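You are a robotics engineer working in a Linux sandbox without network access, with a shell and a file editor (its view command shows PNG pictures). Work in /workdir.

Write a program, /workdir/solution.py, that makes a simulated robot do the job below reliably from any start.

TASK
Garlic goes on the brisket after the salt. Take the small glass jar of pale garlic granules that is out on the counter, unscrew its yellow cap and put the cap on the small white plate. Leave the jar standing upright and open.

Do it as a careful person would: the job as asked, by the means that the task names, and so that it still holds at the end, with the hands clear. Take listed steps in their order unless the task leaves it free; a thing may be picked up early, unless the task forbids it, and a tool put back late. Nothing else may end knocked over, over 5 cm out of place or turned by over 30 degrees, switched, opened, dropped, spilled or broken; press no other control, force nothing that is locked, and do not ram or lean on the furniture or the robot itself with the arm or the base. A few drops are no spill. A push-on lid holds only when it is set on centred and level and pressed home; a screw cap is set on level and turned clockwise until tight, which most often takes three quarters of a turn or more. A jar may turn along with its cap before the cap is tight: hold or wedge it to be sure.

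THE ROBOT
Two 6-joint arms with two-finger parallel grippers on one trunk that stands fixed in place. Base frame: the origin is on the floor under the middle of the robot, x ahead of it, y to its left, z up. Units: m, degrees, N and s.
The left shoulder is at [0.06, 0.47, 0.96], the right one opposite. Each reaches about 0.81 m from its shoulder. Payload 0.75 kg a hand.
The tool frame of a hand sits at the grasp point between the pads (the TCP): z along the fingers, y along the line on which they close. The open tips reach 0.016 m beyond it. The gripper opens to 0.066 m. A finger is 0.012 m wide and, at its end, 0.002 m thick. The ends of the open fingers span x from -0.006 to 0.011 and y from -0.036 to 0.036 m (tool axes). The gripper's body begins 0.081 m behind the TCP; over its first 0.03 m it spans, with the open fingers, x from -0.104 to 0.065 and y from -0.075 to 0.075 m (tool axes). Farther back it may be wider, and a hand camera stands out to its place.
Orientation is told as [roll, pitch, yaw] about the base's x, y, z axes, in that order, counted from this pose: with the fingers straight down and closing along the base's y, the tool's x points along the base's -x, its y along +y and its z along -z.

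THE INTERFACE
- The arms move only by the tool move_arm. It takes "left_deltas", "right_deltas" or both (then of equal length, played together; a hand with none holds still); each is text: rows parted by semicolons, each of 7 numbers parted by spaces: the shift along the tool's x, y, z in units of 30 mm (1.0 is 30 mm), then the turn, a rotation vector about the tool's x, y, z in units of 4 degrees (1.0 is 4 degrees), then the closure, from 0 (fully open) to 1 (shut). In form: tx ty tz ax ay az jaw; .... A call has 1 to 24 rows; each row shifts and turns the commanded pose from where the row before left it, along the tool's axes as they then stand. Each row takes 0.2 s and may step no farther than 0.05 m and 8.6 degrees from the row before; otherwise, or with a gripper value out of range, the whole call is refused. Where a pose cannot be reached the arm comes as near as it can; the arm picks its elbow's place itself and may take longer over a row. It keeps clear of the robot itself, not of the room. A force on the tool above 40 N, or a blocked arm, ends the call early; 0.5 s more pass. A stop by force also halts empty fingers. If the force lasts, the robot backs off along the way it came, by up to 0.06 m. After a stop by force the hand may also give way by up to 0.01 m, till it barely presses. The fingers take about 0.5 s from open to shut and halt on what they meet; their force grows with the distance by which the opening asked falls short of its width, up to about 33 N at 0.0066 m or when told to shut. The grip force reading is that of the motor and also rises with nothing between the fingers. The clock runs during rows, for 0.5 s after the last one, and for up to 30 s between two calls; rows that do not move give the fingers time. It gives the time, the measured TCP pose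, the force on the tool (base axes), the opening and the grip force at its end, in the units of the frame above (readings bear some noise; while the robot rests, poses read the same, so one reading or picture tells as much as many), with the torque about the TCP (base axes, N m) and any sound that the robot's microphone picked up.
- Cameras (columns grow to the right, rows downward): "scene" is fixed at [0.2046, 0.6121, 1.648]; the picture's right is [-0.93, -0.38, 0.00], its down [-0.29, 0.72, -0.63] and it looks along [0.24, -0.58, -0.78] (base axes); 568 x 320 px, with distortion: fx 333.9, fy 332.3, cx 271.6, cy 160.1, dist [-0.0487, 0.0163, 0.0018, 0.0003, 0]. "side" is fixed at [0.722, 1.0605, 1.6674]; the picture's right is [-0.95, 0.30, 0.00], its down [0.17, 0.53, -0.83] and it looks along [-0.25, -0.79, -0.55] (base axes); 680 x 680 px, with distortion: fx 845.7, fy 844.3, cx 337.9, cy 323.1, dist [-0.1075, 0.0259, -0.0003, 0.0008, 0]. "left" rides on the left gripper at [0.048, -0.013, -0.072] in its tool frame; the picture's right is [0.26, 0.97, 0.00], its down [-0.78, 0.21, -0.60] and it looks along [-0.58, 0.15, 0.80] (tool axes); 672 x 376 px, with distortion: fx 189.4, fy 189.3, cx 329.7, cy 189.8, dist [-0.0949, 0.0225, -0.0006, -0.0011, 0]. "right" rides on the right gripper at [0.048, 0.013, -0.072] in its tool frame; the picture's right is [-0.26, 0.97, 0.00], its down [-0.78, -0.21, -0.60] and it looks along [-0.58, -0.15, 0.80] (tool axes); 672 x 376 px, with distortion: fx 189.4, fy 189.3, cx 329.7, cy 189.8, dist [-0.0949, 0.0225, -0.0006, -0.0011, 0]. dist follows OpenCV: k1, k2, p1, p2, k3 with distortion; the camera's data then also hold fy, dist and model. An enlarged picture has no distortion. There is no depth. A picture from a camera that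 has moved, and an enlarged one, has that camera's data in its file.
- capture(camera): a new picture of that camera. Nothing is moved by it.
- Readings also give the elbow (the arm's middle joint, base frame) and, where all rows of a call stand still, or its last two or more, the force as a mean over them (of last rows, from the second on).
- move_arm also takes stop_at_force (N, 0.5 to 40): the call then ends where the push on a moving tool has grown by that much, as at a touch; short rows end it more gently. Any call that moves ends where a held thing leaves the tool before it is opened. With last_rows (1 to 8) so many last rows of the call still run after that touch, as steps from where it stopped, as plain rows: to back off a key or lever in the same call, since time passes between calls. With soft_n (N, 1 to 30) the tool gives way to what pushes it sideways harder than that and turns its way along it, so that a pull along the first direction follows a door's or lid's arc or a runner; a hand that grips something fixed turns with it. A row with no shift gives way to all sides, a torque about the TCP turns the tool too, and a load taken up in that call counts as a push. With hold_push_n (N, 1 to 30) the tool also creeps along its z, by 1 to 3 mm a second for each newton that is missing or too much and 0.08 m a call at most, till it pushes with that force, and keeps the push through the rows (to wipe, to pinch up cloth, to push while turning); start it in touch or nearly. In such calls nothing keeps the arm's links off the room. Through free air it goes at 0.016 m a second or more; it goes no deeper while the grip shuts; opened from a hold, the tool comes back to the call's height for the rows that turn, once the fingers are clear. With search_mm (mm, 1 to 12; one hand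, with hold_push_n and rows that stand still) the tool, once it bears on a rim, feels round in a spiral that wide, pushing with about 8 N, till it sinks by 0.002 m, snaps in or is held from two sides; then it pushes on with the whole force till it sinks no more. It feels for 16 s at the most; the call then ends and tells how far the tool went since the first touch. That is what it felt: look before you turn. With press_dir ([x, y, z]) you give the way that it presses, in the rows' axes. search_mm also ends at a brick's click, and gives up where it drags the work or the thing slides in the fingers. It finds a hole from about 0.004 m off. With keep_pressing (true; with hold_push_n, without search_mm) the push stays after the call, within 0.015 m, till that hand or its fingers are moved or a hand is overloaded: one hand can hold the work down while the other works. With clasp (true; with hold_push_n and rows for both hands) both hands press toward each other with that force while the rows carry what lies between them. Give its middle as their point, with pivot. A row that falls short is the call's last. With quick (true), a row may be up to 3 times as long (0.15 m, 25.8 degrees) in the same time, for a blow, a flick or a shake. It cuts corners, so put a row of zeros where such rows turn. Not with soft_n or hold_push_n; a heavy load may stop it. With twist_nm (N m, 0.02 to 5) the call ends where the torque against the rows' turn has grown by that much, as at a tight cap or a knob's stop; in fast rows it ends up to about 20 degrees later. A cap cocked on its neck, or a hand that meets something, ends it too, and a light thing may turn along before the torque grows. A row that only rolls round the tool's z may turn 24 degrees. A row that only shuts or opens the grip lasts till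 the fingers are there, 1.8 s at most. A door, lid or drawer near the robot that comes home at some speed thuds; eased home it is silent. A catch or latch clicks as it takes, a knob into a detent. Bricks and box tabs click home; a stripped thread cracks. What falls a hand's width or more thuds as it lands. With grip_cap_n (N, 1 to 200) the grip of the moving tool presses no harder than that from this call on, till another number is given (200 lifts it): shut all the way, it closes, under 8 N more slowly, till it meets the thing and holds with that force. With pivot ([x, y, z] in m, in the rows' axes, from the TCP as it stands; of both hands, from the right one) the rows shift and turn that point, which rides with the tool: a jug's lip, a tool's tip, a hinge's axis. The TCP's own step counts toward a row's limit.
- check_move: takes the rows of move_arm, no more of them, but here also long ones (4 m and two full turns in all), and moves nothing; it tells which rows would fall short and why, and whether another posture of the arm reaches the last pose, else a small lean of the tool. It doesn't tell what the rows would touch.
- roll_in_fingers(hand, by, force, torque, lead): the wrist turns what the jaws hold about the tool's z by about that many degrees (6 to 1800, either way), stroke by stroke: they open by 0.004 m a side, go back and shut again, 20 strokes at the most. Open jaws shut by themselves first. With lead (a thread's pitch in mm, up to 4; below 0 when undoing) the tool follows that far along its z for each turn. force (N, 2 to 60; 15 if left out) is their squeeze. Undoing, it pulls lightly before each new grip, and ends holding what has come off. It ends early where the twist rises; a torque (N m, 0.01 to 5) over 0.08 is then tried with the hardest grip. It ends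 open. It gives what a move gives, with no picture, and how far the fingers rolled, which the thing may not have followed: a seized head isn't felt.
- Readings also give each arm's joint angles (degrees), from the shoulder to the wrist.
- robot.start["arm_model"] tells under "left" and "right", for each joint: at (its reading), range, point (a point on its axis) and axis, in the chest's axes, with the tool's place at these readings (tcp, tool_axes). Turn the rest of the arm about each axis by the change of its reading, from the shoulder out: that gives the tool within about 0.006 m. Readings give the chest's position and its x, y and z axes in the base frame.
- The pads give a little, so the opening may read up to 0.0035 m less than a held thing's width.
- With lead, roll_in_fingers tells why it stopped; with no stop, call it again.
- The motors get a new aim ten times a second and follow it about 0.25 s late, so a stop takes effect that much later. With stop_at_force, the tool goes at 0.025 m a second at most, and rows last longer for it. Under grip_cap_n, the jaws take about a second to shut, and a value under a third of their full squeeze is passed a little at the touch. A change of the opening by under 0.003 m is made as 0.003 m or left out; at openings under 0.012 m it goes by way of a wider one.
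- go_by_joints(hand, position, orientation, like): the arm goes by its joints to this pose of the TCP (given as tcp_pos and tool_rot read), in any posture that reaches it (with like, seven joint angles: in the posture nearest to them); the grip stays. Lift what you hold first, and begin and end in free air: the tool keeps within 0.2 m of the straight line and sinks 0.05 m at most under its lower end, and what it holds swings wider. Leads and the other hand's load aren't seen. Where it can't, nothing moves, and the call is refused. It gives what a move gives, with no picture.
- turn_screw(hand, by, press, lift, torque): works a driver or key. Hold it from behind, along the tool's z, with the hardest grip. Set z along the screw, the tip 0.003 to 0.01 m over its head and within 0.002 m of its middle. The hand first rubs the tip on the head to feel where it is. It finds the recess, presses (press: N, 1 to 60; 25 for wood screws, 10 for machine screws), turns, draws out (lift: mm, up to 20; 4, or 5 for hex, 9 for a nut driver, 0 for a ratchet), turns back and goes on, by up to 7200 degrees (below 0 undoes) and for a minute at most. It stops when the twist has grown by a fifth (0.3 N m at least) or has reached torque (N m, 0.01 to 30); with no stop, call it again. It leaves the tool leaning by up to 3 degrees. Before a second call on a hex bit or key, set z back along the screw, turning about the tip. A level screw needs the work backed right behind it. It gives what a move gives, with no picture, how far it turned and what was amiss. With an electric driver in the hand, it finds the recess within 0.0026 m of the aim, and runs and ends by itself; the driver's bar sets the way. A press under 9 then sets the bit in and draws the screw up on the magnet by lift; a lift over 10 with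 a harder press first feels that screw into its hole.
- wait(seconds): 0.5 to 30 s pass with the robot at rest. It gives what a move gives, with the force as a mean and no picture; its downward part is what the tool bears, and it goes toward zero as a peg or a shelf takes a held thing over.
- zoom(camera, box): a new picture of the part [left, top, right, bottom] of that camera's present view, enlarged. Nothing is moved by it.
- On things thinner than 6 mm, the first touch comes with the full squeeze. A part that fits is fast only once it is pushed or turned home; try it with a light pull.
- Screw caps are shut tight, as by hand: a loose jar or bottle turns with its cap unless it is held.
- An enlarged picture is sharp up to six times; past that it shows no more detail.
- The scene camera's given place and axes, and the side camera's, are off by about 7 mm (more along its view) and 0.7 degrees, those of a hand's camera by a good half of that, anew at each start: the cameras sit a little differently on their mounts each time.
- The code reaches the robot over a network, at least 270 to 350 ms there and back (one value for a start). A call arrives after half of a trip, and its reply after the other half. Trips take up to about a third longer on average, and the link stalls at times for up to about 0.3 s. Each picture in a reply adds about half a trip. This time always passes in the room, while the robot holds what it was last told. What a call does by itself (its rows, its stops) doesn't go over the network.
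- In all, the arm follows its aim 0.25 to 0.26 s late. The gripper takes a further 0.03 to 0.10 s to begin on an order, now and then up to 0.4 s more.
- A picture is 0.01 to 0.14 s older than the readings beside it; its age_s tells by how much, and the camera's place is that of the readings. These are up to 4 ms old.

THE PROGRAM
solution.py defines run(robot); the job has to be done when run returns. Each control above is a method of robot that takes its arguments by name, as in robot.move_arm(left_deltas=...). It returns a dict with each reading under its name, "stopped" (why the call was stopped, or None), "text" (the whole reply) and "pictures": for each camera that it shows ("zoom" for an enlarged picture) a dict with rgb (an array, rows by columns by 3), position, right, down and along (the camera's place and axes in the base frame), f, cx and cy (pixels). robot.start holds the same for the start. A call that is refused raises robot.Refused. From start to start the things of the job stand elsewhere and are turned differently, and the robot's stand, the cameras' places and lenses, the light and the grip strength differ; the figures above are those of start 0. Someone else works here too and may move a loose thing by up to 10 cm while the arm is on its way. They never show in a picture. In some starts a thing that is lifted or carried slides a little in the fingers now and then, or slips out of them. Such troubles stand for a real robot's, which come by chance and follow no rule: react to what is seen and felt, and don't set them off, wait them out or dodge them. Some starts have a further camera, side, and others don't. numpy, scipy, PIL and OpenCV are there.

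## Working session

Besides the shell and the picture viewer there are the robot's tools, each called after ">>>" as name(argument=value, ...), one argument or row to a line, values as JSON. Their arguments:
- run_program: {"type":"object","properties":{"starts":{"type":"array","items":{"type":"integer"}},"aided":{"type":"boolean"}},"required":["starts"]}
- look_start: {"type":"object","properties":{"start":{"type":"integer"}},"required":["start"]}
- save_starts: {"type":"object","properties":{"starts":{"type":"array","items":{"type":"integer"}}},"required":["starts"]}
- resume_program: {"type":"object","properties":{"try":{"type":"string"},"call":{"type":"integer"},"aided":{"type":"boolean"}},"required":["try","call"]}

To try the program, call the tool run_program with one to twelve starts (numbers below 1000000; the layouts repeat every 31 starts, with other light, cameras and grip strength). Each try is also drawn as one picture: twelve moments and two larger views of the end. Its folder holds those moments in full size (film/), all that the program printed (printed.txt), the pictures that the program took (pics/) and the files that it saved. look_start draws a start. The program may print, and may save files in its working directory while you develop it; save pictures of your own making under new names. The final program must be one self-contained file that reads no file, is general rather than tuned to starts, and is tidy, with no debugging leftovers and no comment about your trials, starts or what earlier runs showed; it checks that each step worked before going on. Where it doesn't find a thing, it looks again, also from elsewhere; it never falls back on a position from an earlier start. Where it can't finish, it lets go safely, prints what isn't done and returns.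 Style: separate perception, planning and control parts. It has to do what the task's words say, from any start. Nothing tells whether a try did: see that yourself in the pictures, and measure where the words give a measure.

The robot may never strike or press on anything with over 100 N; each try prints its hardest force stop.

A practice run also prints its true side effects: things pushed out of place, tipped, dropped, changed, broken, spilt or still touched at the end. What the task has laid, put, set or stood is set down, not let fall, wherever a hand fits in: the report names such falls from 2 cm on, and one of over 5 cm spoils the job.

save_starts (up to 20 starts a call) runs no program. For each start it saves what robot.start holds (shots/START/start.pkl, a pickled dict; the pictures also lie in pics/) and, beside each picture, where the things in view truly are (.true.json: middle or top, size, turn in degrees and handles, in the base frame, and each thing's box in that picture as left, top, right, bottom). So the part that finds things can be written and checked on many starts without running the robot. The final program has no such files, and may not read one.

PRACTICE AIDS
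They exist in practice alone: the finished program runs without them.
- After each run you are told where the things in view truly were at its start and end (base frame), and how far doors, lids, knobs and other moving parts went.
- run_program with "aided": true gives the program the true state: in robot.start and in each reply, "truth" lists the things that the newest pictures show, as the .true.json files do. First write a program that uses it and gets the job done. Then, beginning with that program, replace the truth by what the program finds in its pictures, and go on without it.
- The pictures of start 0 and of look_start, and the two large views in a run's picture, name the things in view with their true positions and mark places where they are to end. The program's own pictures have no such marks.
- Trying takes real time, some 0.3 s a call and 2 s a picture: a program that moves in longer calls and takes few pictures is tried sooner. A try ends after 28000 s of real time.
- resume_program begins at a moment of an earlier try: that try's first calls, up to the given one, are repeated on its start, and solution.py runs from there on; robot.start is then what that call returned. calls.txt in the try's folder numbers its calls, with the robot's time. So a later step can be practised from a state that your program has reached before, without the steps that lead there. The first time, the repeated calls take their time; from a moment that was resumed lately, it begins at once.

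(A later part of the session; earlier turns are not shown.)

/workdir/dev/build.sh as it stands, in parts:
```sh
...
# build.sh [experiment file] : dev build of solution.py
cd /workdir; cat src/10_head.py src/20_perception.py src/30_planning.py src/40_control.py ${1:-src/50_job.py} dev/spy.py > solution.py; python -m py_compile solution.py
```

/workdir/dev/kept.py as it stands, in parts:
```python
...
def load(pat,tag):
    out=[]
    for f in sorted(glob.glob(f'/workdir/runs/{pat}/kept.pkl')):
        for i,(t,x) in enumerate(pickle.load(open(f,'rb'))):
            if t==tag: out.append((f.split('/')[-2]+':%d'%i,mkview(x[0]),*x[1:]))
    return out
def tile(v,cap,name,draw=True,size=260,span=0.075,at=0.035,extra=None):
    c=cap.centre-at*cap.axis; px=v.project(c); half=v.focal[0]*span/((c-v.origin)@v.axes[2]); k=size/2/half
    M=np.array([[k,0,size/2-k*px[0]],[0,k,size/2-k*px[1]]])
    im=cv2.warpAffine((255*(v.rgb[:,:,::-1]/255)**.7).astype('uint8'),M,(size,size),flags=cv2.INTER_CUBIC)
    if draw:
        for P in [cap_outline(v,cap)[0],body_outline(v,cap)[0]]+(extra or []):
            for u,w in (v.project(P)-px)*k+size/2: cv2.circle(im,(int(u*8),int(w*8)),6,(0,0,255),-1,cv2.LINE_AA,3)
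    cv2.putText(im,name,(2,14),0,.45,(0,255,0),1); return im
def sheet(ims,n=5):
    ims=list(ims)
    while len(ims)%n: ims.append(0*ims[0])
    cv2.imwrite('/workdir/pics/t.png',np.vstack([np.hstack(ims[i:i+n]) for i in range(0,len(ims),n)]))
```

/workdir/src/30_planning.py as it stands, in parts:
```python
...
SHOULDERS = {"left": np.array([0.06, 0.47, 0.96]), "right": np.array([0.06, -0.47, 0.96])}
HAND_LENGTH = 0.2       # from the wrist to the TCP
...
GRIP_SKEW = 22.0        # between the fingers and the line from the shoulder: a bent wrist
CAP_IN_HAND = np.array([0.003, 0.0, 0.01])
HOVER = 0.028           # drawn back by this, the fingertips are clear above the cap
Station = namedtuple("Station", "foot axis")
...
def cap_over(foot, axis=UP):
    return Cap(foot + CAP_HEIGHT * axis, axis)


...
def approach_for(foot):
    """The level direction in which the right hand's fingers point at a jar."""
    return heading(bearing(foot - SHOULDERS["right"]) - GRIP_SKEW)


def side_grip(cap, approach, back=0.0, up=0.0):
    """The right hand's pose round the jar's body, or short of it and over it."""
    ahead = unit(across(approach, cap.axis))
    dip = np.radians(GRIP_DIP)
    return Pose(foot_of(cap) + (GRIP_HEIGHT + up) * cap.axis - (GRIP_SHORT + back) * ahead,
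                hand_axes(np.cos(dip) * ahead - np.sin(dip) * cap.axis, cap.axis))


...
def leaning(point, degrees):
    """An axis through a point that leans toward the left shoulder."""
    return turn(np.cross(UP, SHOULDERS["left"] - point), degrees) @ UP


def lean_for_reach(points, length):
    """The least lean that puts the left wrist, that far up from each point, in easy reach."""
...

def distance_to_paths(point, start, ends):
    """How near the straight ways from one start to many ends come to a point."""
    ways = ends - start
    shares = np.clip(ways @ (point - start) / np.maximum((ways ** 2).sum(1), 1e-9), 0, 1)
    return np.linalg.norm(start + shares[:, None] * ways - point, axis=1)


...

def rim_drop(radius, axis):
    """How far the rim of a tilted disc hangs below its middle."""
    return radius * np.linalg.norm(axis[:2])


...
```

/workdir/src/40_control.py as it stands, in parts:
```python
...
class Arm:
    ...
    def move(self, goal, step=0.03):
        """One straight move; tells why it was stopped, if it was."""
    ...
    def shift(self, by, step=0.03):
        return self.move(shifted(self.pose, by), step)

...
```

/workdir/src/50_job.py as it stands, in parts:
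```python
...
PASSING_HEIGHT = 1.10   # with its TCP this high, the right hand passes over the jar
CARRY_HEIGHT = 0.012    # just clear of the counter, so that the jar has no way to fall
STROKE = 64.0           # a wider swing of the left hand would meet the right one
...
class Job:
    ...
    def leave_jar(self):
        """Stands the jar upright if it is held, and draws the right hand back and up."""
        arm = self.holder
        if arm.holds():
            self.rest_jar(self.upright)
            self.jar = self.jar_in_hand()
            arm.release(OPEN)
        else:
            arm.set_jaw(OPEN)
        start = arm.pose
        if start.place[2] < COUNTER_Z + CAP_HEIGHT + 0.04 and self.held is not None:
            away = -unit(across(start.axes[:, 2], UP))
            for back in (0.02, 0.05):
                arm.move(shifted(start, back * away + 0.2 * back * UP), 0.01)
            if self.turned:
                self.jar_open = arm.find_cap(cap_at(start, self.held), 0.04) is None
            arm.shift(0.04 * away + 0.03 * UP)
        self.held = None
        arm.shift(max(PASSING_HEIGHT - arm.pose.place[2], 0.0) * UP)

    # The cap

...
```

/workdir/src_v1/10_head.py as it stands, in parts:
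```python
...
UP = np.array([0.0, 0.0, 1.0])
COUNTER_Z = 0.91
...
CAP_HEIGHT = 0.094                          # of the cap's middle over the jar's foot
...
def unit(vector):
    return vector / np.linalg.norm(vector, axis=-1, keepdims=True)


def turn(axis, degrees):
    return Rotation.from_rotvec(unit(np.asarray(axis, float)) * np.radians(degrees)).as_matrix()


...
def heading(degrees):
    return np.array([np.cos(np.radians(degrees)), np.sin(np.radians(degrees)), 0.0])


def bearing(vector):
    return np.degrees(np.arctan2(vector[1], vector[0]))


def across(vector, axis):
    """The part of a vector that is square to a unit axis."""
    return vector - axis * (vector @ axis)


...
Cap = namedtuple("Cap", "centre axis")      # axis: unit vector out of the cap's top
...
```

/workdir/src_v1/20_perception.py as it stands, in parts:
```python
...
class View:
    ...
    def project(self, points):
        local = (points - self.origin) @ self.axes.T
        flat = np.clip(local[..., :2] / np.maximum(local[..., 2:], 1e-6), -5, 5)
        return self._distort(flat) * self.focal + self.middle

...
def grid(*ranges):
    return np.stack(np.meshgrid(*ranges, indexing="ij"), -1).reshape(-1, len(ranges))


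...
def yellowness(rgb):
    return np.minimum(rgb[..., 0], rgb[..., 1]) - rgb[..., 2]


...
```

View /workdir/runs/013_start29/film.png

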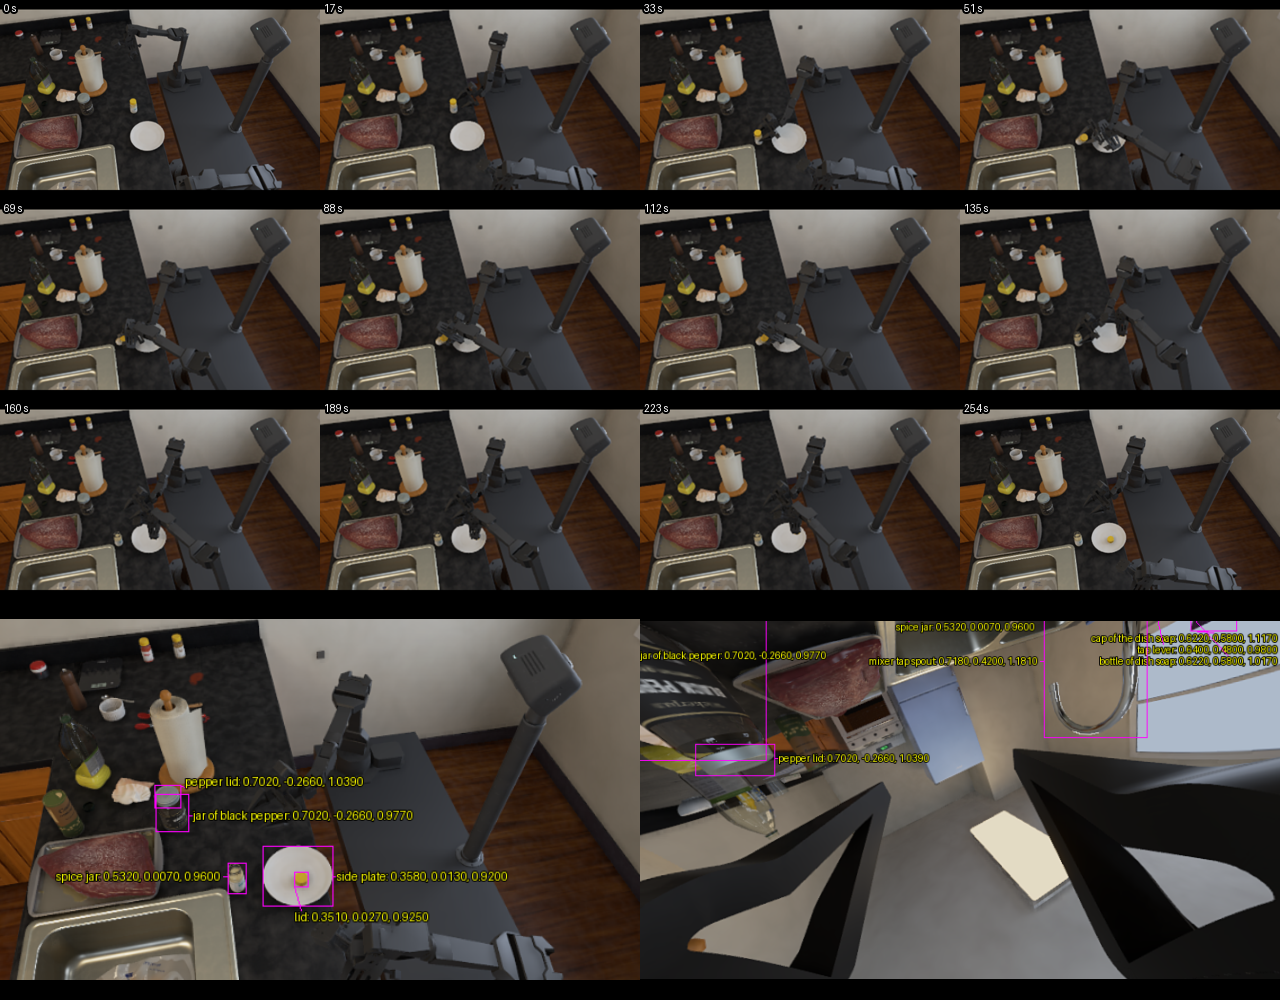

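```bash
cd /workdir && sed -n '64,72p' runs/013_start29/calls.txt | cut -c1-400; awk '/SETBACK/{n++} n==1 || n==7 || n==8' runs/013_start29/log.txt | grep -E '^(MV|  +[lr] )' | sed -E 's/ +/ /g' | cut -c1-150 | head -70
```

```text
64 120.5 s capture
65 122.2 s move_arm
66 122.6 s capture
67 124.1 s move_arm
68 125.2 s move_arm
69 126.3 s move_arm
70 127.7 s move_arm
71 129.6 s move_arm
72 132.5 s move_arm
 r [0.5279, -0.0006, 0.9654] [9.6, -72.4, 13.8] F[6.1, 9.5, -8.2] T[-0.11, -0.23, -0.15] gap 0.041 33.0 q[53, 36, 0, 82, -106, 29, 120]
MV right way [ 19. -19. 1.] err [ 0.8 -3.4 -3.4] [ 0.1 1. -0.4]
 r [0.5286, 0.0017, 0.9665] [18.7, -74.0, 5.3] F[3.0, 3.5, 3.9] T[0.03, 0.33, 0.28] gap 0.0412 32.1 q[53, 37, 0, 82, -112, 30, 128]
 r [0.5284, 0.0012, 0.9651] [18.6, -73.6, 5.2] F[-1.4, -2.8, -6.5] T[-0.02, -0.11, -0.06] gap 0.0412 32.7 q[53, 37, 0, 82, -111, 30, 128]
MV right way [0. 0. 2.] err [-0.2 -0.5 -3.4] [-0.1 0.4 -0.2]
 r [0.5285, 0.0012, 0.9656] [18.5, -73.5, 5.3] F[-0.3, -2.5, -5.1] T[-0.07, 0.01, 0.1] gap 0.066 0.2 q[53, 37, 0, 82, -111, 30, 127]
 r [0.5113, -0.0058, 0.9816] [21.0, -74.6, 3.1] F[12.0, 15.0, -4.9] T[0.03, 0.3, 0.22] gap 0.066 0.1 q[54, 33, 0, 87, -113, 31, 130]
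MV right way [-18. -8. 4.] err [ 1. 1.3 12. ] [ 0.8 -1. 0.2]
 r [0.4825, -0.0211, 0.9762] [18.7, -73.6, 5.3] F[11.1, 14.4, -4.9] T[-0.02, 0.3, 0.22] gap 0.066 0.0 q[56, 28, 0, 96, -115, 34, 134]
MV right way [-28. -14. -6.] err [-0.5 -1.5 0.6] [ 0.1 -0.1 0.2]
 r [0.4446, -0.0381, 1.006] [18.5, -73.7, 5.1] F[9.4, 14.6, -4.2] T[0.02, 0.21, 0.19] gap 0.066 0.0 q[59, 20, 0, 103, -110, 36, 130]
MV right way [-36. -17. 30.] err [-1.5 -0.4 -0.2] [-0. -0.1 -0.4]
 r [0.4451, -0.0363, 1.095] [15.0, -73.4, 8.6] F[-0.2, 0.9, -7.8] T[-0.08, -0.15, -0.31] gap 0.0658 0.1 q[59, 13, 0, 94, -87, 34, 101]
MV right way [ 0. 0. 94.] err [ 0.5 1.8 -5. ] [-1. 0.2 0.1]
 l [0.2662, 0.0928, 1.0332] [0.2, 0.4, -15.8] F[8.5, -17.5, 4.8] T[0.31, 0.07, 0.04] gap 0.0372 31.0 q[61, 14, 0, 76, 0, 90, 45]
MV left way [-24. 44. 10.] err [ 0.4 -0.9 -5. ] [ 0.2 0.1 -0.4]
 l [0.3085, 0.0442, 1.0394] [-0.2, -0.1, -15.2] F[-14.3, 22.6, -8.5] T[-0.89, -0.46, 0.28] gap 0.0372 30.4 q[60, 28, 0, 53, 0, 98, 44]
MV left way [ 44. -49. 2.] err [-1.2 0.5 4.4] [-0.2 -0. 0.9]
 l [0.335, 0.0415, 0.9921] [-0.2, -0.9, -14.3] F[-0.1, 5.5, 10.2] T[-0.96, -0.38, 0.78] gap 0.0372 31.0 q[58, 31, 0, 58, 0, 90, 43]
MV left way [ 17. -7. -54.] err [10. 4.3 7.1] [-0.4 -0.8 2.6]
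 l [0.3348, 0.0408, 0.988] [-0.2, -0.8, -14.7] F[3.7, 7.4, 11.5] T[-1.39, -0.75, 0.95] gap 0.0372 31.1 q[58, 31, 0, 58, 0, 90, 43]
MV left way [-10. -4. -7.] err [9.8 3.6 3. ] [-0.4 -0.7 2.2]
 l [0.3325, 0.0423, 0.9854] [0.2, -0.3, -15.1] F[8.4, 5.3, 11.9] T[-2.23, -0.83, 1.25] gap 0.0372 30.6 q[58, 31, 0, 59, 0, 90, 42]
MV left way [-10. -4. -3.] err [7.5 5.1 0.4] [ 0.1 -0.3 1.8]
 l [0.3319, 0.0427, 0.9852] [0.4, 0.0, -15.1] F[2.8, 14.3, 7.7] T[-2.12, -0.62, 1.29] gap 0.0372 31.0 q[58, 31, 0, 59, 0, 90, 42]
MV left way [ 19. -12. -30.] err [-20. 12.9 30.2] [ 0.4 -0.1 1.6]
 l [0.3318, 0.0427, 0.9851] [0.4, 0.0, -15.2] F[-1.8, 20.5, 7.3] T[-1.92, -0.54, 1.32] gap 0.0372 30.5 q[58, 31, 0, 59, 0, 90, 42]
MV left way [ 20. -13. -30.] err [-20.1 12.9 30.1] [ 0.4 -0.1 1.5]
 l [0.3318, 0.0426, 0.985] [0.4, 0.0, -15.2] F[-0.5, 19.2, 6.7] T[-1.96, -0.55, 1.32] gap 0.0372 31.1 q[58, 31, 0, 59, 0, 90, 42]
MV left way [ 20. -13. -30.] err [-20.1 12.8 30. ] [ 0.4 -0.1 1.5]
 l [0.2782, 0.0623, 1.0282] [1.5, 2.6, -21.2] F[11.4, -18.8, 3.1] T[-0.3, -0.22, 0.04] gap 0.0372 30.9 q[62, 23, 0, 64, 1, 96, 40]
MV left way [-40. 26. 60.] err [-13.4 -5.9 -16.9] [ 1.9 2.1 -6. ]
 l [0.2639, 0.0893, 0.9893] [3.9, 4.0, -16.8] F[8.8, -17.5, 2.4] T[0.25, 0.17, 0.03] gap 0.0372 30.5 q[62, 19, 0, 78, 0, 89, 45]
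MV left way [-23. 44. 10.] err [ 4.3 -4.4 -10.4] [ 0.9 0.3 -0.1]
 l [0.3019, 0.0493, 1.0327] [0.7, 1.3, -15.7] F[-16.8, 26.1, -14.7] T[-0.68, -0.12, 0.35] gap 0.0372 30.0 q[60, 28, 0, 56, 0, 98, 44]
MV left way [ 40. -45. 46.] err [-2.1 5.1 -2.3] [1. 1.1 1. ]
 l [0.3239, 0.0392, 1.0123] [-1.1, -1.6, -15.2] F[-2.5, 5.4, 9.4] T[-0.9, -0.59, 0.55] gap 0.0372 30.4 q[59, 29, 0, 57, 0, 92, 43]
MV left way [ 23. -12. -48.] err [-1.1 2. 27.3] [-1.5 -1.2 1.7]
 l [0.3246, 0.0388, 1.0113] [-1.1, -1.7, -15.2] F[-2.3, 4.1, 10.5] T[-0.96, -0.61, 0.49] gap 0.0372 30.1 q[59, 30, 0, 57, 0, 92, 43]
MV left way [ 1. -2. -27.] err [-0.4 1.6 26.3] [-1.5 -1.3 1.7]
 l [0.3246, 0.0389, 1.0108] [-1.1, -1.7, -15.2] F[-2.7, 4.5, 8.6] T[-0.79, -0.52, 0.51] gap 0.0372 30.1 q[59, 30, 0, 57, 0, 92, 43]
MV left way [ 0. -2. -26.] err [-0.4 1.7 25.8] [-1.5 -1.3 1.7]
 l [0.3213, 0.0407, 1.0378] [1.1, 1.2, -15.2] F[6.9, -12.1, 9.3] T[-0.08, 0.03, 0.12] gap 0.0372 31.0 q[59, 33, 0, 45, 0, 103, 43] STOPPED stopped in 
MV left way [-1. 3. 52.] err [ -2.4 -1.6 -25.1] [2.9 2.2 0. ]
 l [0.2957, 0.0837, 1.0438] [1.4, 1.5, -15.6] F[10.1, -17.9, 6.1] T[0.28, 0.02, 0.05] gap 0.0372 30.4 q[59, 20, 0, 65, 0, 96, 43]
MV left way [-26. 43. 10.] err [ 0.4 0.3 -4. ] [ 0.4 0.2 -0.4]
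 l [0.3019, 0.0458, 1.0391] [-0.2, 0.0, -16.6] F[-9.3, 18.9, -8.9] T[-0.22, -0.27, -0.02] gap 0.0372 31.0 q[60, 27, 0, 55, 0, 98, 44]
MV left way [ 5. -39. -9.] err [0.8 1.4 4.1] [-0.2 0.1 0.3]
 l [0.3262, 0.0361, 0.9861] [-0.3, -0.3, -17.1] F[-0.2, -1.5, 4.9] T[0.23, 0.27, 0.03] gap 0.0372 30.7 q[58, 32, 0, 58, 0, 90, 41]
MV left way [ 23. -9. -54.] err [ 1.2 -1.1 1.1] [-0.4 -0.2 -0.2]
 l [0.3496, 0.0302, 0.9529] [0.1, -0.1, -16.7] F[-11.8, 17.1, -3.2] T[0.26, 0.24, 0.04] gap 0.0372 30.8 q[57, 37, 0, 56, 0, 88, 40]
MV left way [ 26. -6. -31.] err [-2.3 0.4 -2.1] [ 0.1 -0.1 -0. ]
 l [0.3517, 0.0273, 0.9389] [-0.1, -0.3, -16.7] F[1.2, -1.7, 5.8] T[0.31, 0.19, 0.01] gap 0.0372 30.9 q[57, 38, 0, 57, 0, 85, 40]
 l [0.3519, 0.0274, 0.9361] [0.0, -0.4, -16.7] F[-4.4, 5.5, 3.3] T[0.06, 0.01, 0.03] gap 0.0372 30.5 q[57, 38, 0, 57, 0, 85, 40]
 l [0.3519, 0.0275, 0.9361] [-0.1, -0.4, -16.7] F[-0.8, -1.9, 8.5] T[0.35, 0.2, 0.02] gap 0.0372 30.8 q[57, 38, 0, 57, 0, 85, 40]
 l [0.352, 0.0275, 0.9361] [-0.1, -0.4, -16.7] F[-4.2, 4.8, 1.2] T[0.15, 0.07, 0.01] gap 0.0372 30.7 q[57, 38, 0, 57, 0, 85, 40]
MV left way [0. 0. 2.] err [ 0.1 0. -2. ] [0. 0. 0.]
 l [0.352, 0.0275, 0.9361] [-0.1, -0.4, -16.7] F[0.9, -0.6, 0.6] T[-0.13, -0.11, 0.03] gap 0.0542 0.0 q[57, 38, 0, 57, 0, 85, 40]
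 l [0.352, 0.0275, 0.9361] [-0.1, -0.4, -16.7] F[0.6, -1.4, 0.5] T[-0.12, -0.03, 0.02] gap 0.0542 0.1 q[57, 38, 0, 57, 0, 85, 40]
 l [0.353, 0.0262, 0.9688] [-0.1, -0.5, -16.7] F[-6.2, 9.1, -6.9] T[-0.3, -0.14, -0.01] gap 0.0542 0.1 q[57, 38, 0, 51, 0, 91, 40]
MV left way [-0. 0. 28.] err [ 1.2 -1.4 4.7] [-0. -0.1 0. ]
 l [0.3167, 0.0826, 1.0179] [0.3, 0.0, -16.8] F[10.6, -17.9, 3.1] T[-0.34, -0.21, 0.02] gap 0.0542 0.0 q[57, 22, 0, 68, 0, 90, 40]
MV left way [-39. 58. 60.] err [ 2.3 -2. -10.9] [ 0.5 0.4 -0.1]
 l [0.3165, 0.0833, 1.0179] [0.4, 0.1, -16.8] F[3.0, -5.4, 3.6] T[0.19, 0.17, 0.0] gap 0.066 0.0 q[57, 22, 0, 68, 0, 90, 40]
 l [0.2884, 0.0512, 1.0615] [-0.5, -0.1, -16.6] F[-9.7, 18.3, -9.7] T[-0.13, -0.25, -0.01] gap 0.066 0.1 q[61, 25, 0, 55, 0, 100, 45]
MV left way [-22. -36. 37.] err [-6. 4.2 6.5] [-0.5 0. 0.1]
 l [0.3019, 0.4182, 1.1659] [-0.3, -0.2, -45.1] F[2.7, -1.2, -6.4] T[-0.14, -0.31, 0.02] gap 0.066 0.1 q[12, -18, 0, 88, 0, 110, -33]
MV left way [ 12. 369. 108.] err [ 1.9 -1.8 -4.1] [-0.4 0.1 -0.1]
```

```bash
cd /workdir && cat dev/kept.py dev/t_hold.py dev/t_plan.py dev/base.py | head -120
```

```text
import sys,glob,pickle,time
exec(''.join(open('/workdir/src/'+f).read() for f in ('10_head.py','20_perception.py','30_planning.py')))
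np.set_printoptions(suppress=True,precision=1,linewidth=200)
NOTE=[]
def note(*a): NOTE.append(a)
def mkview(d):
    v=View.__new__(View); v.__dict__.update(d['View']); v.rgb=v.rgb.astype('f4'); return v
def load(pat,tag):
    out=[]
    for f in sorted(glob.glob(f'/workdir/runs/{pat}/kept.pkl')):
        for i,(t,x) in enumerate(pickle.load(open(f,'rb'))):
            if t==tag: out.append((f.split('/')[-2]+':%d'%i,mkview(x[0]),*x[1:]))
    return out
def tile(v,cap,name,draw=True,size=260,span=0.075,at=0.035,extra=None):
    c=cap.centre-at*cap.axis; px=v.project(c); half=v.focal[0]*span/((c-v.origin)@v.axes[2]); k=size/2/half
    M=np.array([[k,0,size/2-k*px[0]],[0,k,size/2-k*px[1]]])
    im=cv2.warpAffine((255*(v.rgb[:,:,::-1]/255)**.7).astype('uint8'),M,(size,size),flags=cv2.INTER_CUBIC)
    if draw:
        for P in [cap_outline(v,cap)[0],body_outline(v,cap)[0]]+(extra or []):
            for u,w in (v.project(P)-px)*k+size/2: cv2.circle(im,(int(u*8),int(w*8)),6,(0,0,255),-1,cv2.LINE_AA,3)
    cv2.putText(im,name,(2,14),0,.45,(0,255,0),1); return im
def sheet(ims,n=5):
    ims=list(ims)
    while len(ims)%n: ims.append(0*ims[0])
    cv2.imwrite('/workdir/pics/t.png',np.vstack([np.hstack(ims[i:i+n]) for i in range(0,len(ims),n)]))
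exec(open('/workdir/dev/kept.py').read())
ims=[]; tag=sys.argv[2]
for name,v,exp,old,pose in load(sys.argv[1],tag):
    exp=Cap(*exp); t=time.time(); new=measure_cap(v,exp,0.1); t=time.time()-t; sh=NOTE[-1][0]; c2=measure_cap(v,exp,0.1,False)
    print(name,sh,new and ((new.centre-exp.centre)*1e3,np.degrees(new.axis),np.degrees(c2.axis),(c2.centre-new.centre)*1e3),'%.1f'%t)
    ims.append(tile(v,new or exp,name[4:]+('' if new else ' NONE'),size=220,span=.075 if tag=='hold' else .045,at=.035 if tag=='hold' else .015))
sheet(ims,6)
exec(''.join(open('/workdir/src/'+f).read() for f in ('10_head.py','20_perception.py','30_planning.py')))
import time
for s,l in enumerate(np.load('dev/layouts.npy')):
    t=time.time(); J=np.array([*l[:2],.91]);P=np.array([*l[2:4],.91]); st=plan_station(J,P,l[4])
    print(s,st.foot.round(3),'lean %.0f room %.3f edge %.3f way %.3f'%(angle_between(st.axis,UP),np.linalg.norm(st.foot-P),st.foot[0]-l[4],np.linalg.norm(st.foot-J)),'%.1fs'%(time.time()-t))
import numpy as np, cv2, pickle, json
from scipy.spatial.transform import Rotation as Rot
R0=np.diag([-1.,1.,-1.])
def rpy2R(rpy): return Rot.from_euler('xyz',rpy,degrees=True).as_matrix()@R0
def R2rpy(R): return Rot.from_matrix(R@R0).as_euler('xyz',degrees=True)
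def pose(r,h): return np.array(r[h+'_tcp_pos'],float), rpy2R(r[h+'_tool_rot'])
def toolR(az,down):
    """fingers heading az (deg), dipping down (deg) below level"""
    return rpy2R([0,-(90-down),az])
def rows(p0,R0_,p1,R1,jaw,step=0.03,turn=7.0,nmin=1):
    rv=Rot.from_matrix(R0_.T@R1).as_rotvec()
    n=int(max(nmin,np.ceil(np.linalg.norm(p1-p0)/step),np.ceil(np.degrees(np.linalg.norm(rv))/turn)))
    out=[];R=R0_
    for i in range(n):
        d=R.T@(p1-p0)/n
        out.append(list(d/0.03)+list(np.degrees(rv)/n/4)+[jaw])
        R=R@Rot.from_rotvec(rv/n).as_matrix()
    return out
def txt(rs): return '; '.join(' '.join('%.4f'%v for v in r) for r in rs)
def show(tag,r,hs=('left','right')):
    for h in hs:
        print(tag,h,'t',r['t'],r[h+'_tcp_pos'],r[h+'_tool_rot'],'F',r[h+'_force'],'T',r[h+'_wrist_torque'],'gap',r[h+'_finger_gap'],r[h+'_finger_force'],'q',r[h+'_joint angles'],r['stopped'])
def proj(c,P):
    d=np.atleast_2d(P)-c['position']; z=d@c['along']; x=d@c['right']/z; y=d@c['down']/z
    k=c.get('dist')
    if k is not None:
        r2=x*x+y*y; g=1+k[0]*r2+k[1]*r2*r2+k[4]*r2**3
        x,y=x*g+2*k[2]*x*y+k[3]*(r2+2*x*x), y*g+k[2]*(r2+2*y*y)+2*k[3]*x*y
    return np.stack([c['cx']+c['f']*x,c['cy']+c.get('fy',c['f'])*y],1)
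def zoomat(robot,cam,c,P,w):
    u,v=proj(c,P)[0]; H,W=c['rgb'].shape[:2]; h=w*H/W
    u=np.clip(u,w/2,W-w/2); v=np.clip(v,h/2,H-h/2)
    return robot.zoom(camera=cam,box=[int(u-w/2),int(v-h/2),int(u+w/2),int(v+h/2)])['pictures']['zoom']
def goto(robot,r,h,p1,R1,jaw=0,it=2,**kw):
    for i in range(it):
        p,R=pose(r,h)
        rs=rows(p,R,np.array(p1,float),R1,jaw)
        for k in range(0,len(rs),24):
            r=robot.move_arm(**{h+'_deltas':txt(rs[k:k+24])},**kw)
    return r
def truth(r,name):
    return [t for t in r['truth'] if t['name']==name][0]
```

```bash
cd /workdir && python dev/t_hold.py '013_start15' hold
```

```text
013_start15:0       share 1.00 (array([-11. ,  19.2,   1.6]), array([-0.2, -0.9, 57.3]), array([-0.5, -0.9, 57.3]), array([ 0.9,  0.4, -0.1])) 0.5
013_start15:1       share 0.95 (array([ 0.5, -0.8, -3.3]), array([ 0.8, -0.5, 57.3]), array([ 1.6,  0.1, 57.3]), array([-0.9, -0.2, -0.6])) 0.5
013_start15:2       share 0.93 (array([ 0.9, -0.8, -0.8]), array([ 1.1, -0.7, 57.3]), array([ 1.6, -0.6, 57.3]), array([-0.8, -0.2, -0.7])) 0.3
013_start15:3       share 0.88 (array([ 0.9, -0.4,  0.6]), array([ 0.6, -0.9, 57.3]), array([ 0.5, -1.2, 57.3]), array([0.4, 0.1, 0.5])) 0.4
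013_start15:4       share 0.90 (array([-0.6, -0.6,  0.6]), array([ 0.8, -0.9, 57.3]), array([ 0.1, -1.4, 57.3]), array([0.8, 0.1, 1.1])) 0.5
013_start15:5       share 0.88 (array([ 0. , -0.4,  0.9]), array([ 1.3, -0.7, 57.3]), array([ 0.5, -1.3, 57.3]), array([0.8, 0.1, 1.1])) 0.5
013_start15:6       share 0.90 (array([  0.4,   3.7, -14.3]), array([-2.5,  1.3, 57.2]), array([-2.8,  1.6, 57.2]), array([0.1, 0.2, 0.3])) 0.3
013_start15:7       share 0.87 (array([-8.2, 17.9,  0.3]), array([-0.7, -1.9, 57.3]), array([-0.8, -1.2, 57.3]), array([-0.8, -0.7,  0.1])) 0.3
013_start15:8       share 0.93 (array([7.2, 1.3, 2.4]), array([11.2,  5.3, 55.9]), array([-4.5, -4.4, 57. ]), array([-1.9, -1.6,  0.7])) 0.4
013_start15:9       share 0.90 (array([-9.6, -6.3, -5.6]), array([ 1.4, -0. , 57.3]), array([ 1.2, -0.3, 57.3]), array([0.1, 0.1, 0.2])) 0.3
013_start15:10       share 0.90 (array([ 0.2, -0.5, -0.1]), array([ 1. , -0.3, 57.3]), array([ 1.5, -0.3, 57.3]), array([-0.3, -0.1, -0.4])) 0.3
013_start15:11       share 0.88 (array([-1.6,  1.2,  0. ]), array([ 1. , -0.2, 57.3]), array([ 1.4, -0. , 57.3]), array([-0.4, -0.3, -0.7])) 0.3
013_start15:12       share 0.90 (array([ 0.1,  0.3, -0.2]), array([ 1. , -0.2, 57.3]), array([ 1.2, -0.1, 57.3]), array([-0.2, -0.1, -0.3])) 0.3
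013_start15:22       share 0.50 None 0.0
```

View /workdir/pics/t.png

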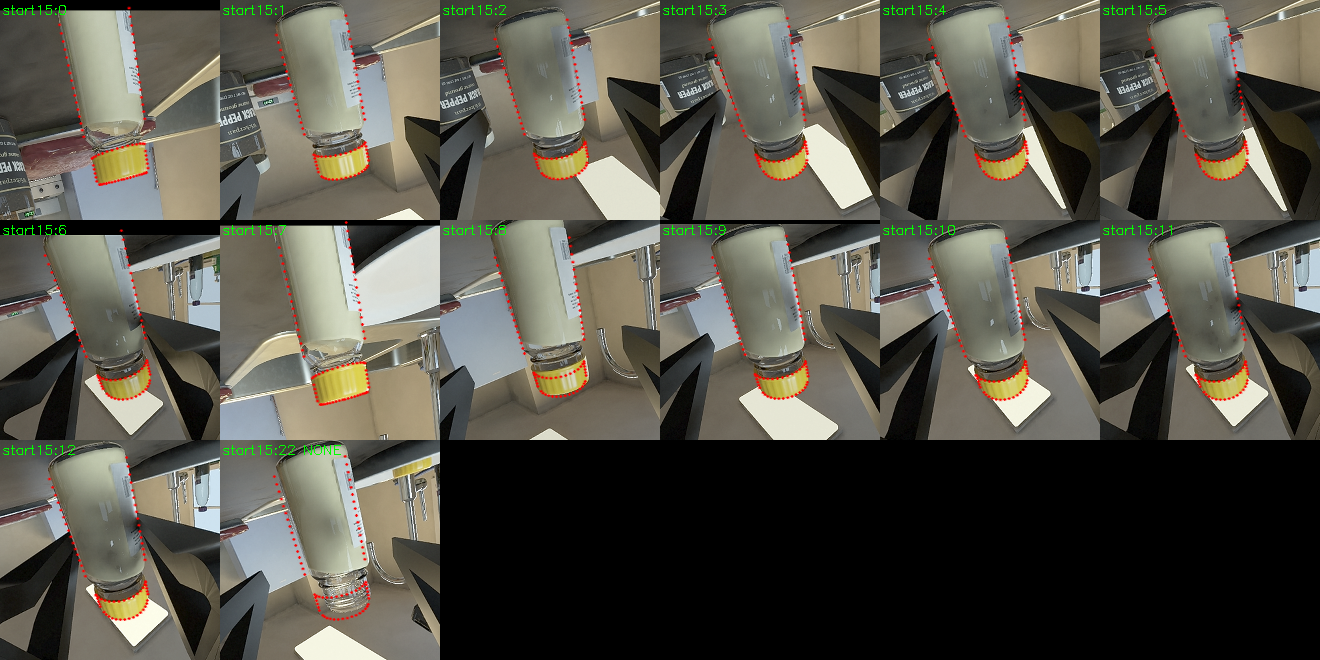

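```bash
cd /workdir && cat > /tmp/v.py <<'E'
exec(open('/workdir/dev/kept.py').read())
ims=[]
for pat,idx in (('013_start15',8),('011_start1',1)):
    name,v,exp,old,pose=[x for x in load(pat,'hold') if x[0].endswith(':%d'%idx)][0]
    c=Cap(*old); ims.append(tile(v,c,name,size=420,span=.035,at=0))
    raw=v.rgb.copy(); y=np.clip(yellowness(v.rgb)*1.5,0,255); v.rgb=np.dstack([y]*3); ims.append(tile(v,c,name,False,size=420,span=.035,at=0))
    px=v.project(c.centre-0.018*unit(across(c.centre-v.origin,c.axis))).astype(int); print(raw[px[1],px[0]-80:px[0]+100:6].astype(int).T)
sheet(ims,2)
E
python /tmp/v.py
```

```text
[[ 62  70  71  79  88 143 133 100 123 124 151 149 158 160 183 181 186 183 179  42  53  48  53  55  56  56  54  55  55  52]
 [ 56  63  64  71  79 127 117  87 107 109 137 136 144 147 180 176 182 177 167  34  48  43  45  47  48  48  46  47  47  45]
 [ 40  47  47  52  58  95  85  30  28  24  32  32  39  46 134 121 124 101  45   1  37  33  34  36  36  36  34  34  35  33]]
[[133 136 144  98 102  97  90  94 118 137 169 173 181 182 205 207 206 193 192 191 109 106 102  97  90  86  84  83  78  72]
 [157 157 158 100 102  96  89  84 100 116 147 150 160 164 194 196 195 178 173 172 104 102  99  95  88  84  84  78  75  70]
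 [184 183 173 100  94  91  83  58  36  32  41  44  47  57 131 139 132  86  49  61  90  91  89  86  79  76  75  71  68  64]]
```

View /workdir/pics/t.png

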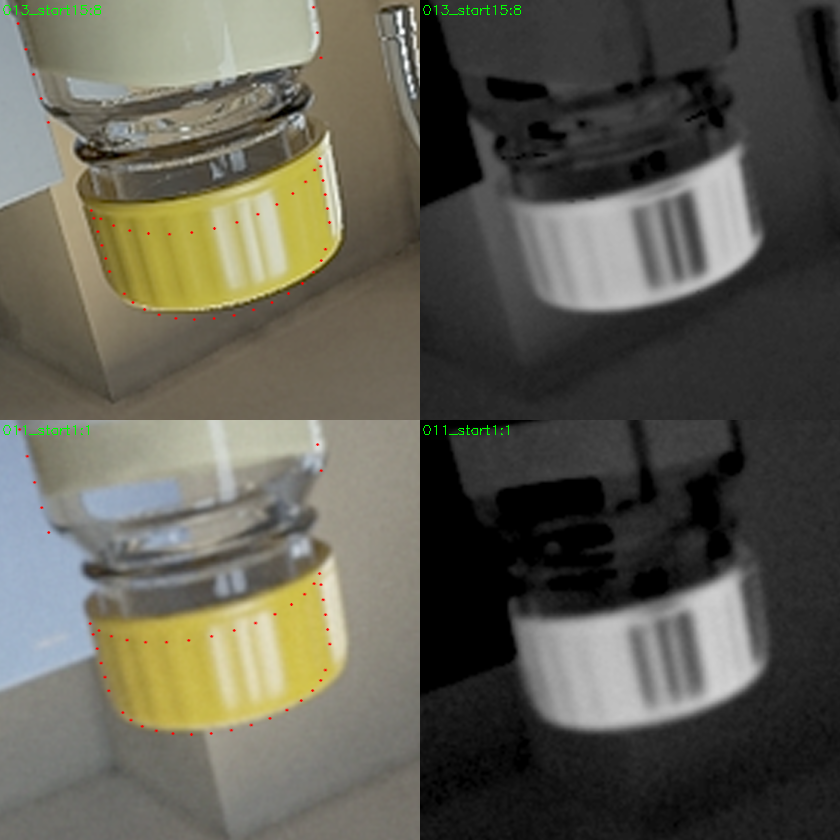

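```bash
cd /workdir && python - <<'E'
h=open('src/10_head.py').read()
h=h.replace("return vector - axis * (vector @ axis)","return vector - np.multiply.outer(vector @ axis, axis)")
h=h.replace('''def bearing(vector):
    return np.degrees(np.arctan2(vector[1], vector[0]))


''','')
open('src/10_head.py','w').write(h)
p=open('src/30_planning.py').read()
p=p.replace('''    return heading(bearing(foot - SHOULDERS["right"]) - GRIP_SKEW)''','''    return unit(across(foot - SHOULDERS["right"], UP)) @ turn(UP, -GRIP_SKEW).T''')
i=p.index('def distance_to_paths'); j=p.index('def rim_drop')
p=p[:i]+'''def distance_to_lines(point, starts, ends):
    """How near some straight stretches come to a point."""
    ways = ends - starts
    shares = ((point - starts) * ways).sum(-1) / np.maximum((ways ** 2).sum(-1), 1e-9)
    return np.linalg.norm(starts + np.clip(shares, 0, 1)[:, None] * ways - point, axis=-1)


def plan_station(jar, plate, edge):
    """Where to hold the jar for opening: on the counter, with jar and hand off the plate both
    there and on the way, in the left hand's reach with little lean, and near where it stands."""
    feet = grid(np.arange(edge + 0.05, 0.56, 0.005), np.arange(-0.35, 0.16, 0.005), [COUNTER_Z])
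    leans = lean_for_reach(feet, CAP_HEIGHT + CAP_IN_HAND[2] + HOVER + HAND_LENGTH)
    room = distance_to_lines(plate, feet, feet - HAND_LENGTH * approach_for(feet))
    passing = distance_to_lines(plate, jar, feet)
    costs = (leans + 20 * np.linalg.norm(feet - jar, axis=1)
             + 150 * np.maximum(0.17 - room, 0) + 5000 * np.maximum(0.15 - room, 0)
             + 5000 * np.maximum(min(0.14, np.linalg.norm(jar - plate)) - passing, 0)
             + 150 * np.maximum(edge + 0.07 - feet[:, 0], 0)
             + 5000 * np.maximum(feet[:, 1] - plate[1], 0))
    best = costs.argmin()
    return Station(feet[best], leaning(feet[best], leans[best]))


'''+p[j:]
open('src/30_planning.py','w').write(p)
j=open('src/50_job.py').read()
j=j.replace('''        arm.shift(max(PASSING_HEIGHT - arm.pose.place[2], 0.0) * UP)
''','''        arm.shift(max(PASSING_HEIGHT - arm.pose.place[2], 0.0) * UP)
        arm.move(side_grip(cap_over(HOLDER_REST), approach_for(HOLDER_REST)))
''')
j=j.replace('''CARRY_HEIGHT =''','''HOLDER_REST = np.array([0.38, -0.30, 1.07])     # where an imagined jar would be in its grip
CARRY_HEIGHT =''')
open('src/50_job.py','w').write(j)
E
dev/build.sh; python dev/t_plan.py
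```

```text
0 [0.425 0.13  0.91 ] lean 0 room 0.194 edge 0.085 way 0.141 0.0s
1 [0.37 0.08 0.91] lean 0 room 0.176 edge 0.080 way 0.116 0.0s
2 [ 0.41  -0.055  0.91 ] lean 21 room 0.168 edge 0.070 way 0.122 0.0s
3 [0.39  0.055 0.91 ] lean 5 room 0.152 edge 0.050 way 0.232 0.0s
4 [0.365 0.075 0.91 ] lean 0 room 0.186 edge 0.075 way 0.017 0.0s
5 [0.36  0.005 0.91 ] lean 9 room 0.169 edge 0.070 way 0.103 0.0s
6 [ 0.41 -0.07  0.91] lean 23 room 0.160 edge 0.070 way 0.139 0.0s
7 [0.36  0.005 0.91 ] lean 9 room 0.167 edge 0.070 way 0.196 0.0s
8 [0.39  0.025 0.91 ] lean 9 room 0.151 edge 0.050 way 0.164 0.0s
9 [0.41 0.   0.91] lean 14 room 0.167 edge 0.070 way 0.202 0.0s
10 [0.4   0.105 0.91 ] lean 0 room 0.207 edge 0.110 way 0.173 0.0s
11 [ 0.39  -0.075  0.91 ] lean 22 room 0.151 edge 0.050 way 0.146 0.0s
12 [ 0.39 -0.03  0.91] lean 16 room 0.151 edge 0.050 way 0.194 0.0s
13 [0.36 0.07 0.91] lean 0 room 0.172 edge 0.070 way 0.221 0.0s
14 [0.34  0.055 0.91 ] lean 0 room 0.159 edge 0.050 way 0.159 0.0s
15 [0.36 0.04 0.91] lean 4 room 0.168 edge 0.070 way 0.185 0.0s
16 [0.355 0.065 0.91 ] lean 0 room 0.170 edge 0.065 way 0.214 0.0s
17 [ 0.41 -0.1   0.91] lean 27 room 0.164 edge 0.070 way 0.061 0.0s
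18 [0.36 0.07 0.91] lean 0 room 0.220 edge 0.070 way 0.180 0.0s
19 [0.355 0.065 0.91 ] lean 0 room 0.168 edge 0.065 way 0.209 0.0s
20 [ 0.36 -0.1   0.91] lean 23 room 0.163 edge 0.070 way 0.099 0.0s
21 [0.39 0.07 0.91] lean 3 room 0.165 edge 0.050 way 0.080 0.0s
22 [0.395 0.1   0.91 ] lean 0 room 0.175 edge 0.105 way 0.184 0.0s
23 [0.36 0.04 0.91] lean 4 room 0.169 edge 0.070 way 0.151 0.0s
24 [0.41 0.04 0.91] lean 9 room 0.172 edge 0.070 way 0.058 0.0s
25 [0.41 0.09 0.91] lean 3 room 0.168 edge 0.070 way 0.205 0.0s
26 [0.41 0.   0.91] lean 14 room 0.169 edge 0.070 way 0.062 0.0s
27 [0.41  0.015 0.91 ] lean 12 room 0.160 edge 0.070 way 0.083 0.0s
28 [0.36  0.055 0.91 ] lean 2 room 0.164 edge 0.070 way 0.112 0.0s
29 [ 0.36 -0.17  0.91] lean 33 room 0.169 edge 0.070 way 0.065 0.0s
30 [0.36  0.005 0.91 ] lean 9 room 0.167 edge 0.070 way 0.113 0.0s
```

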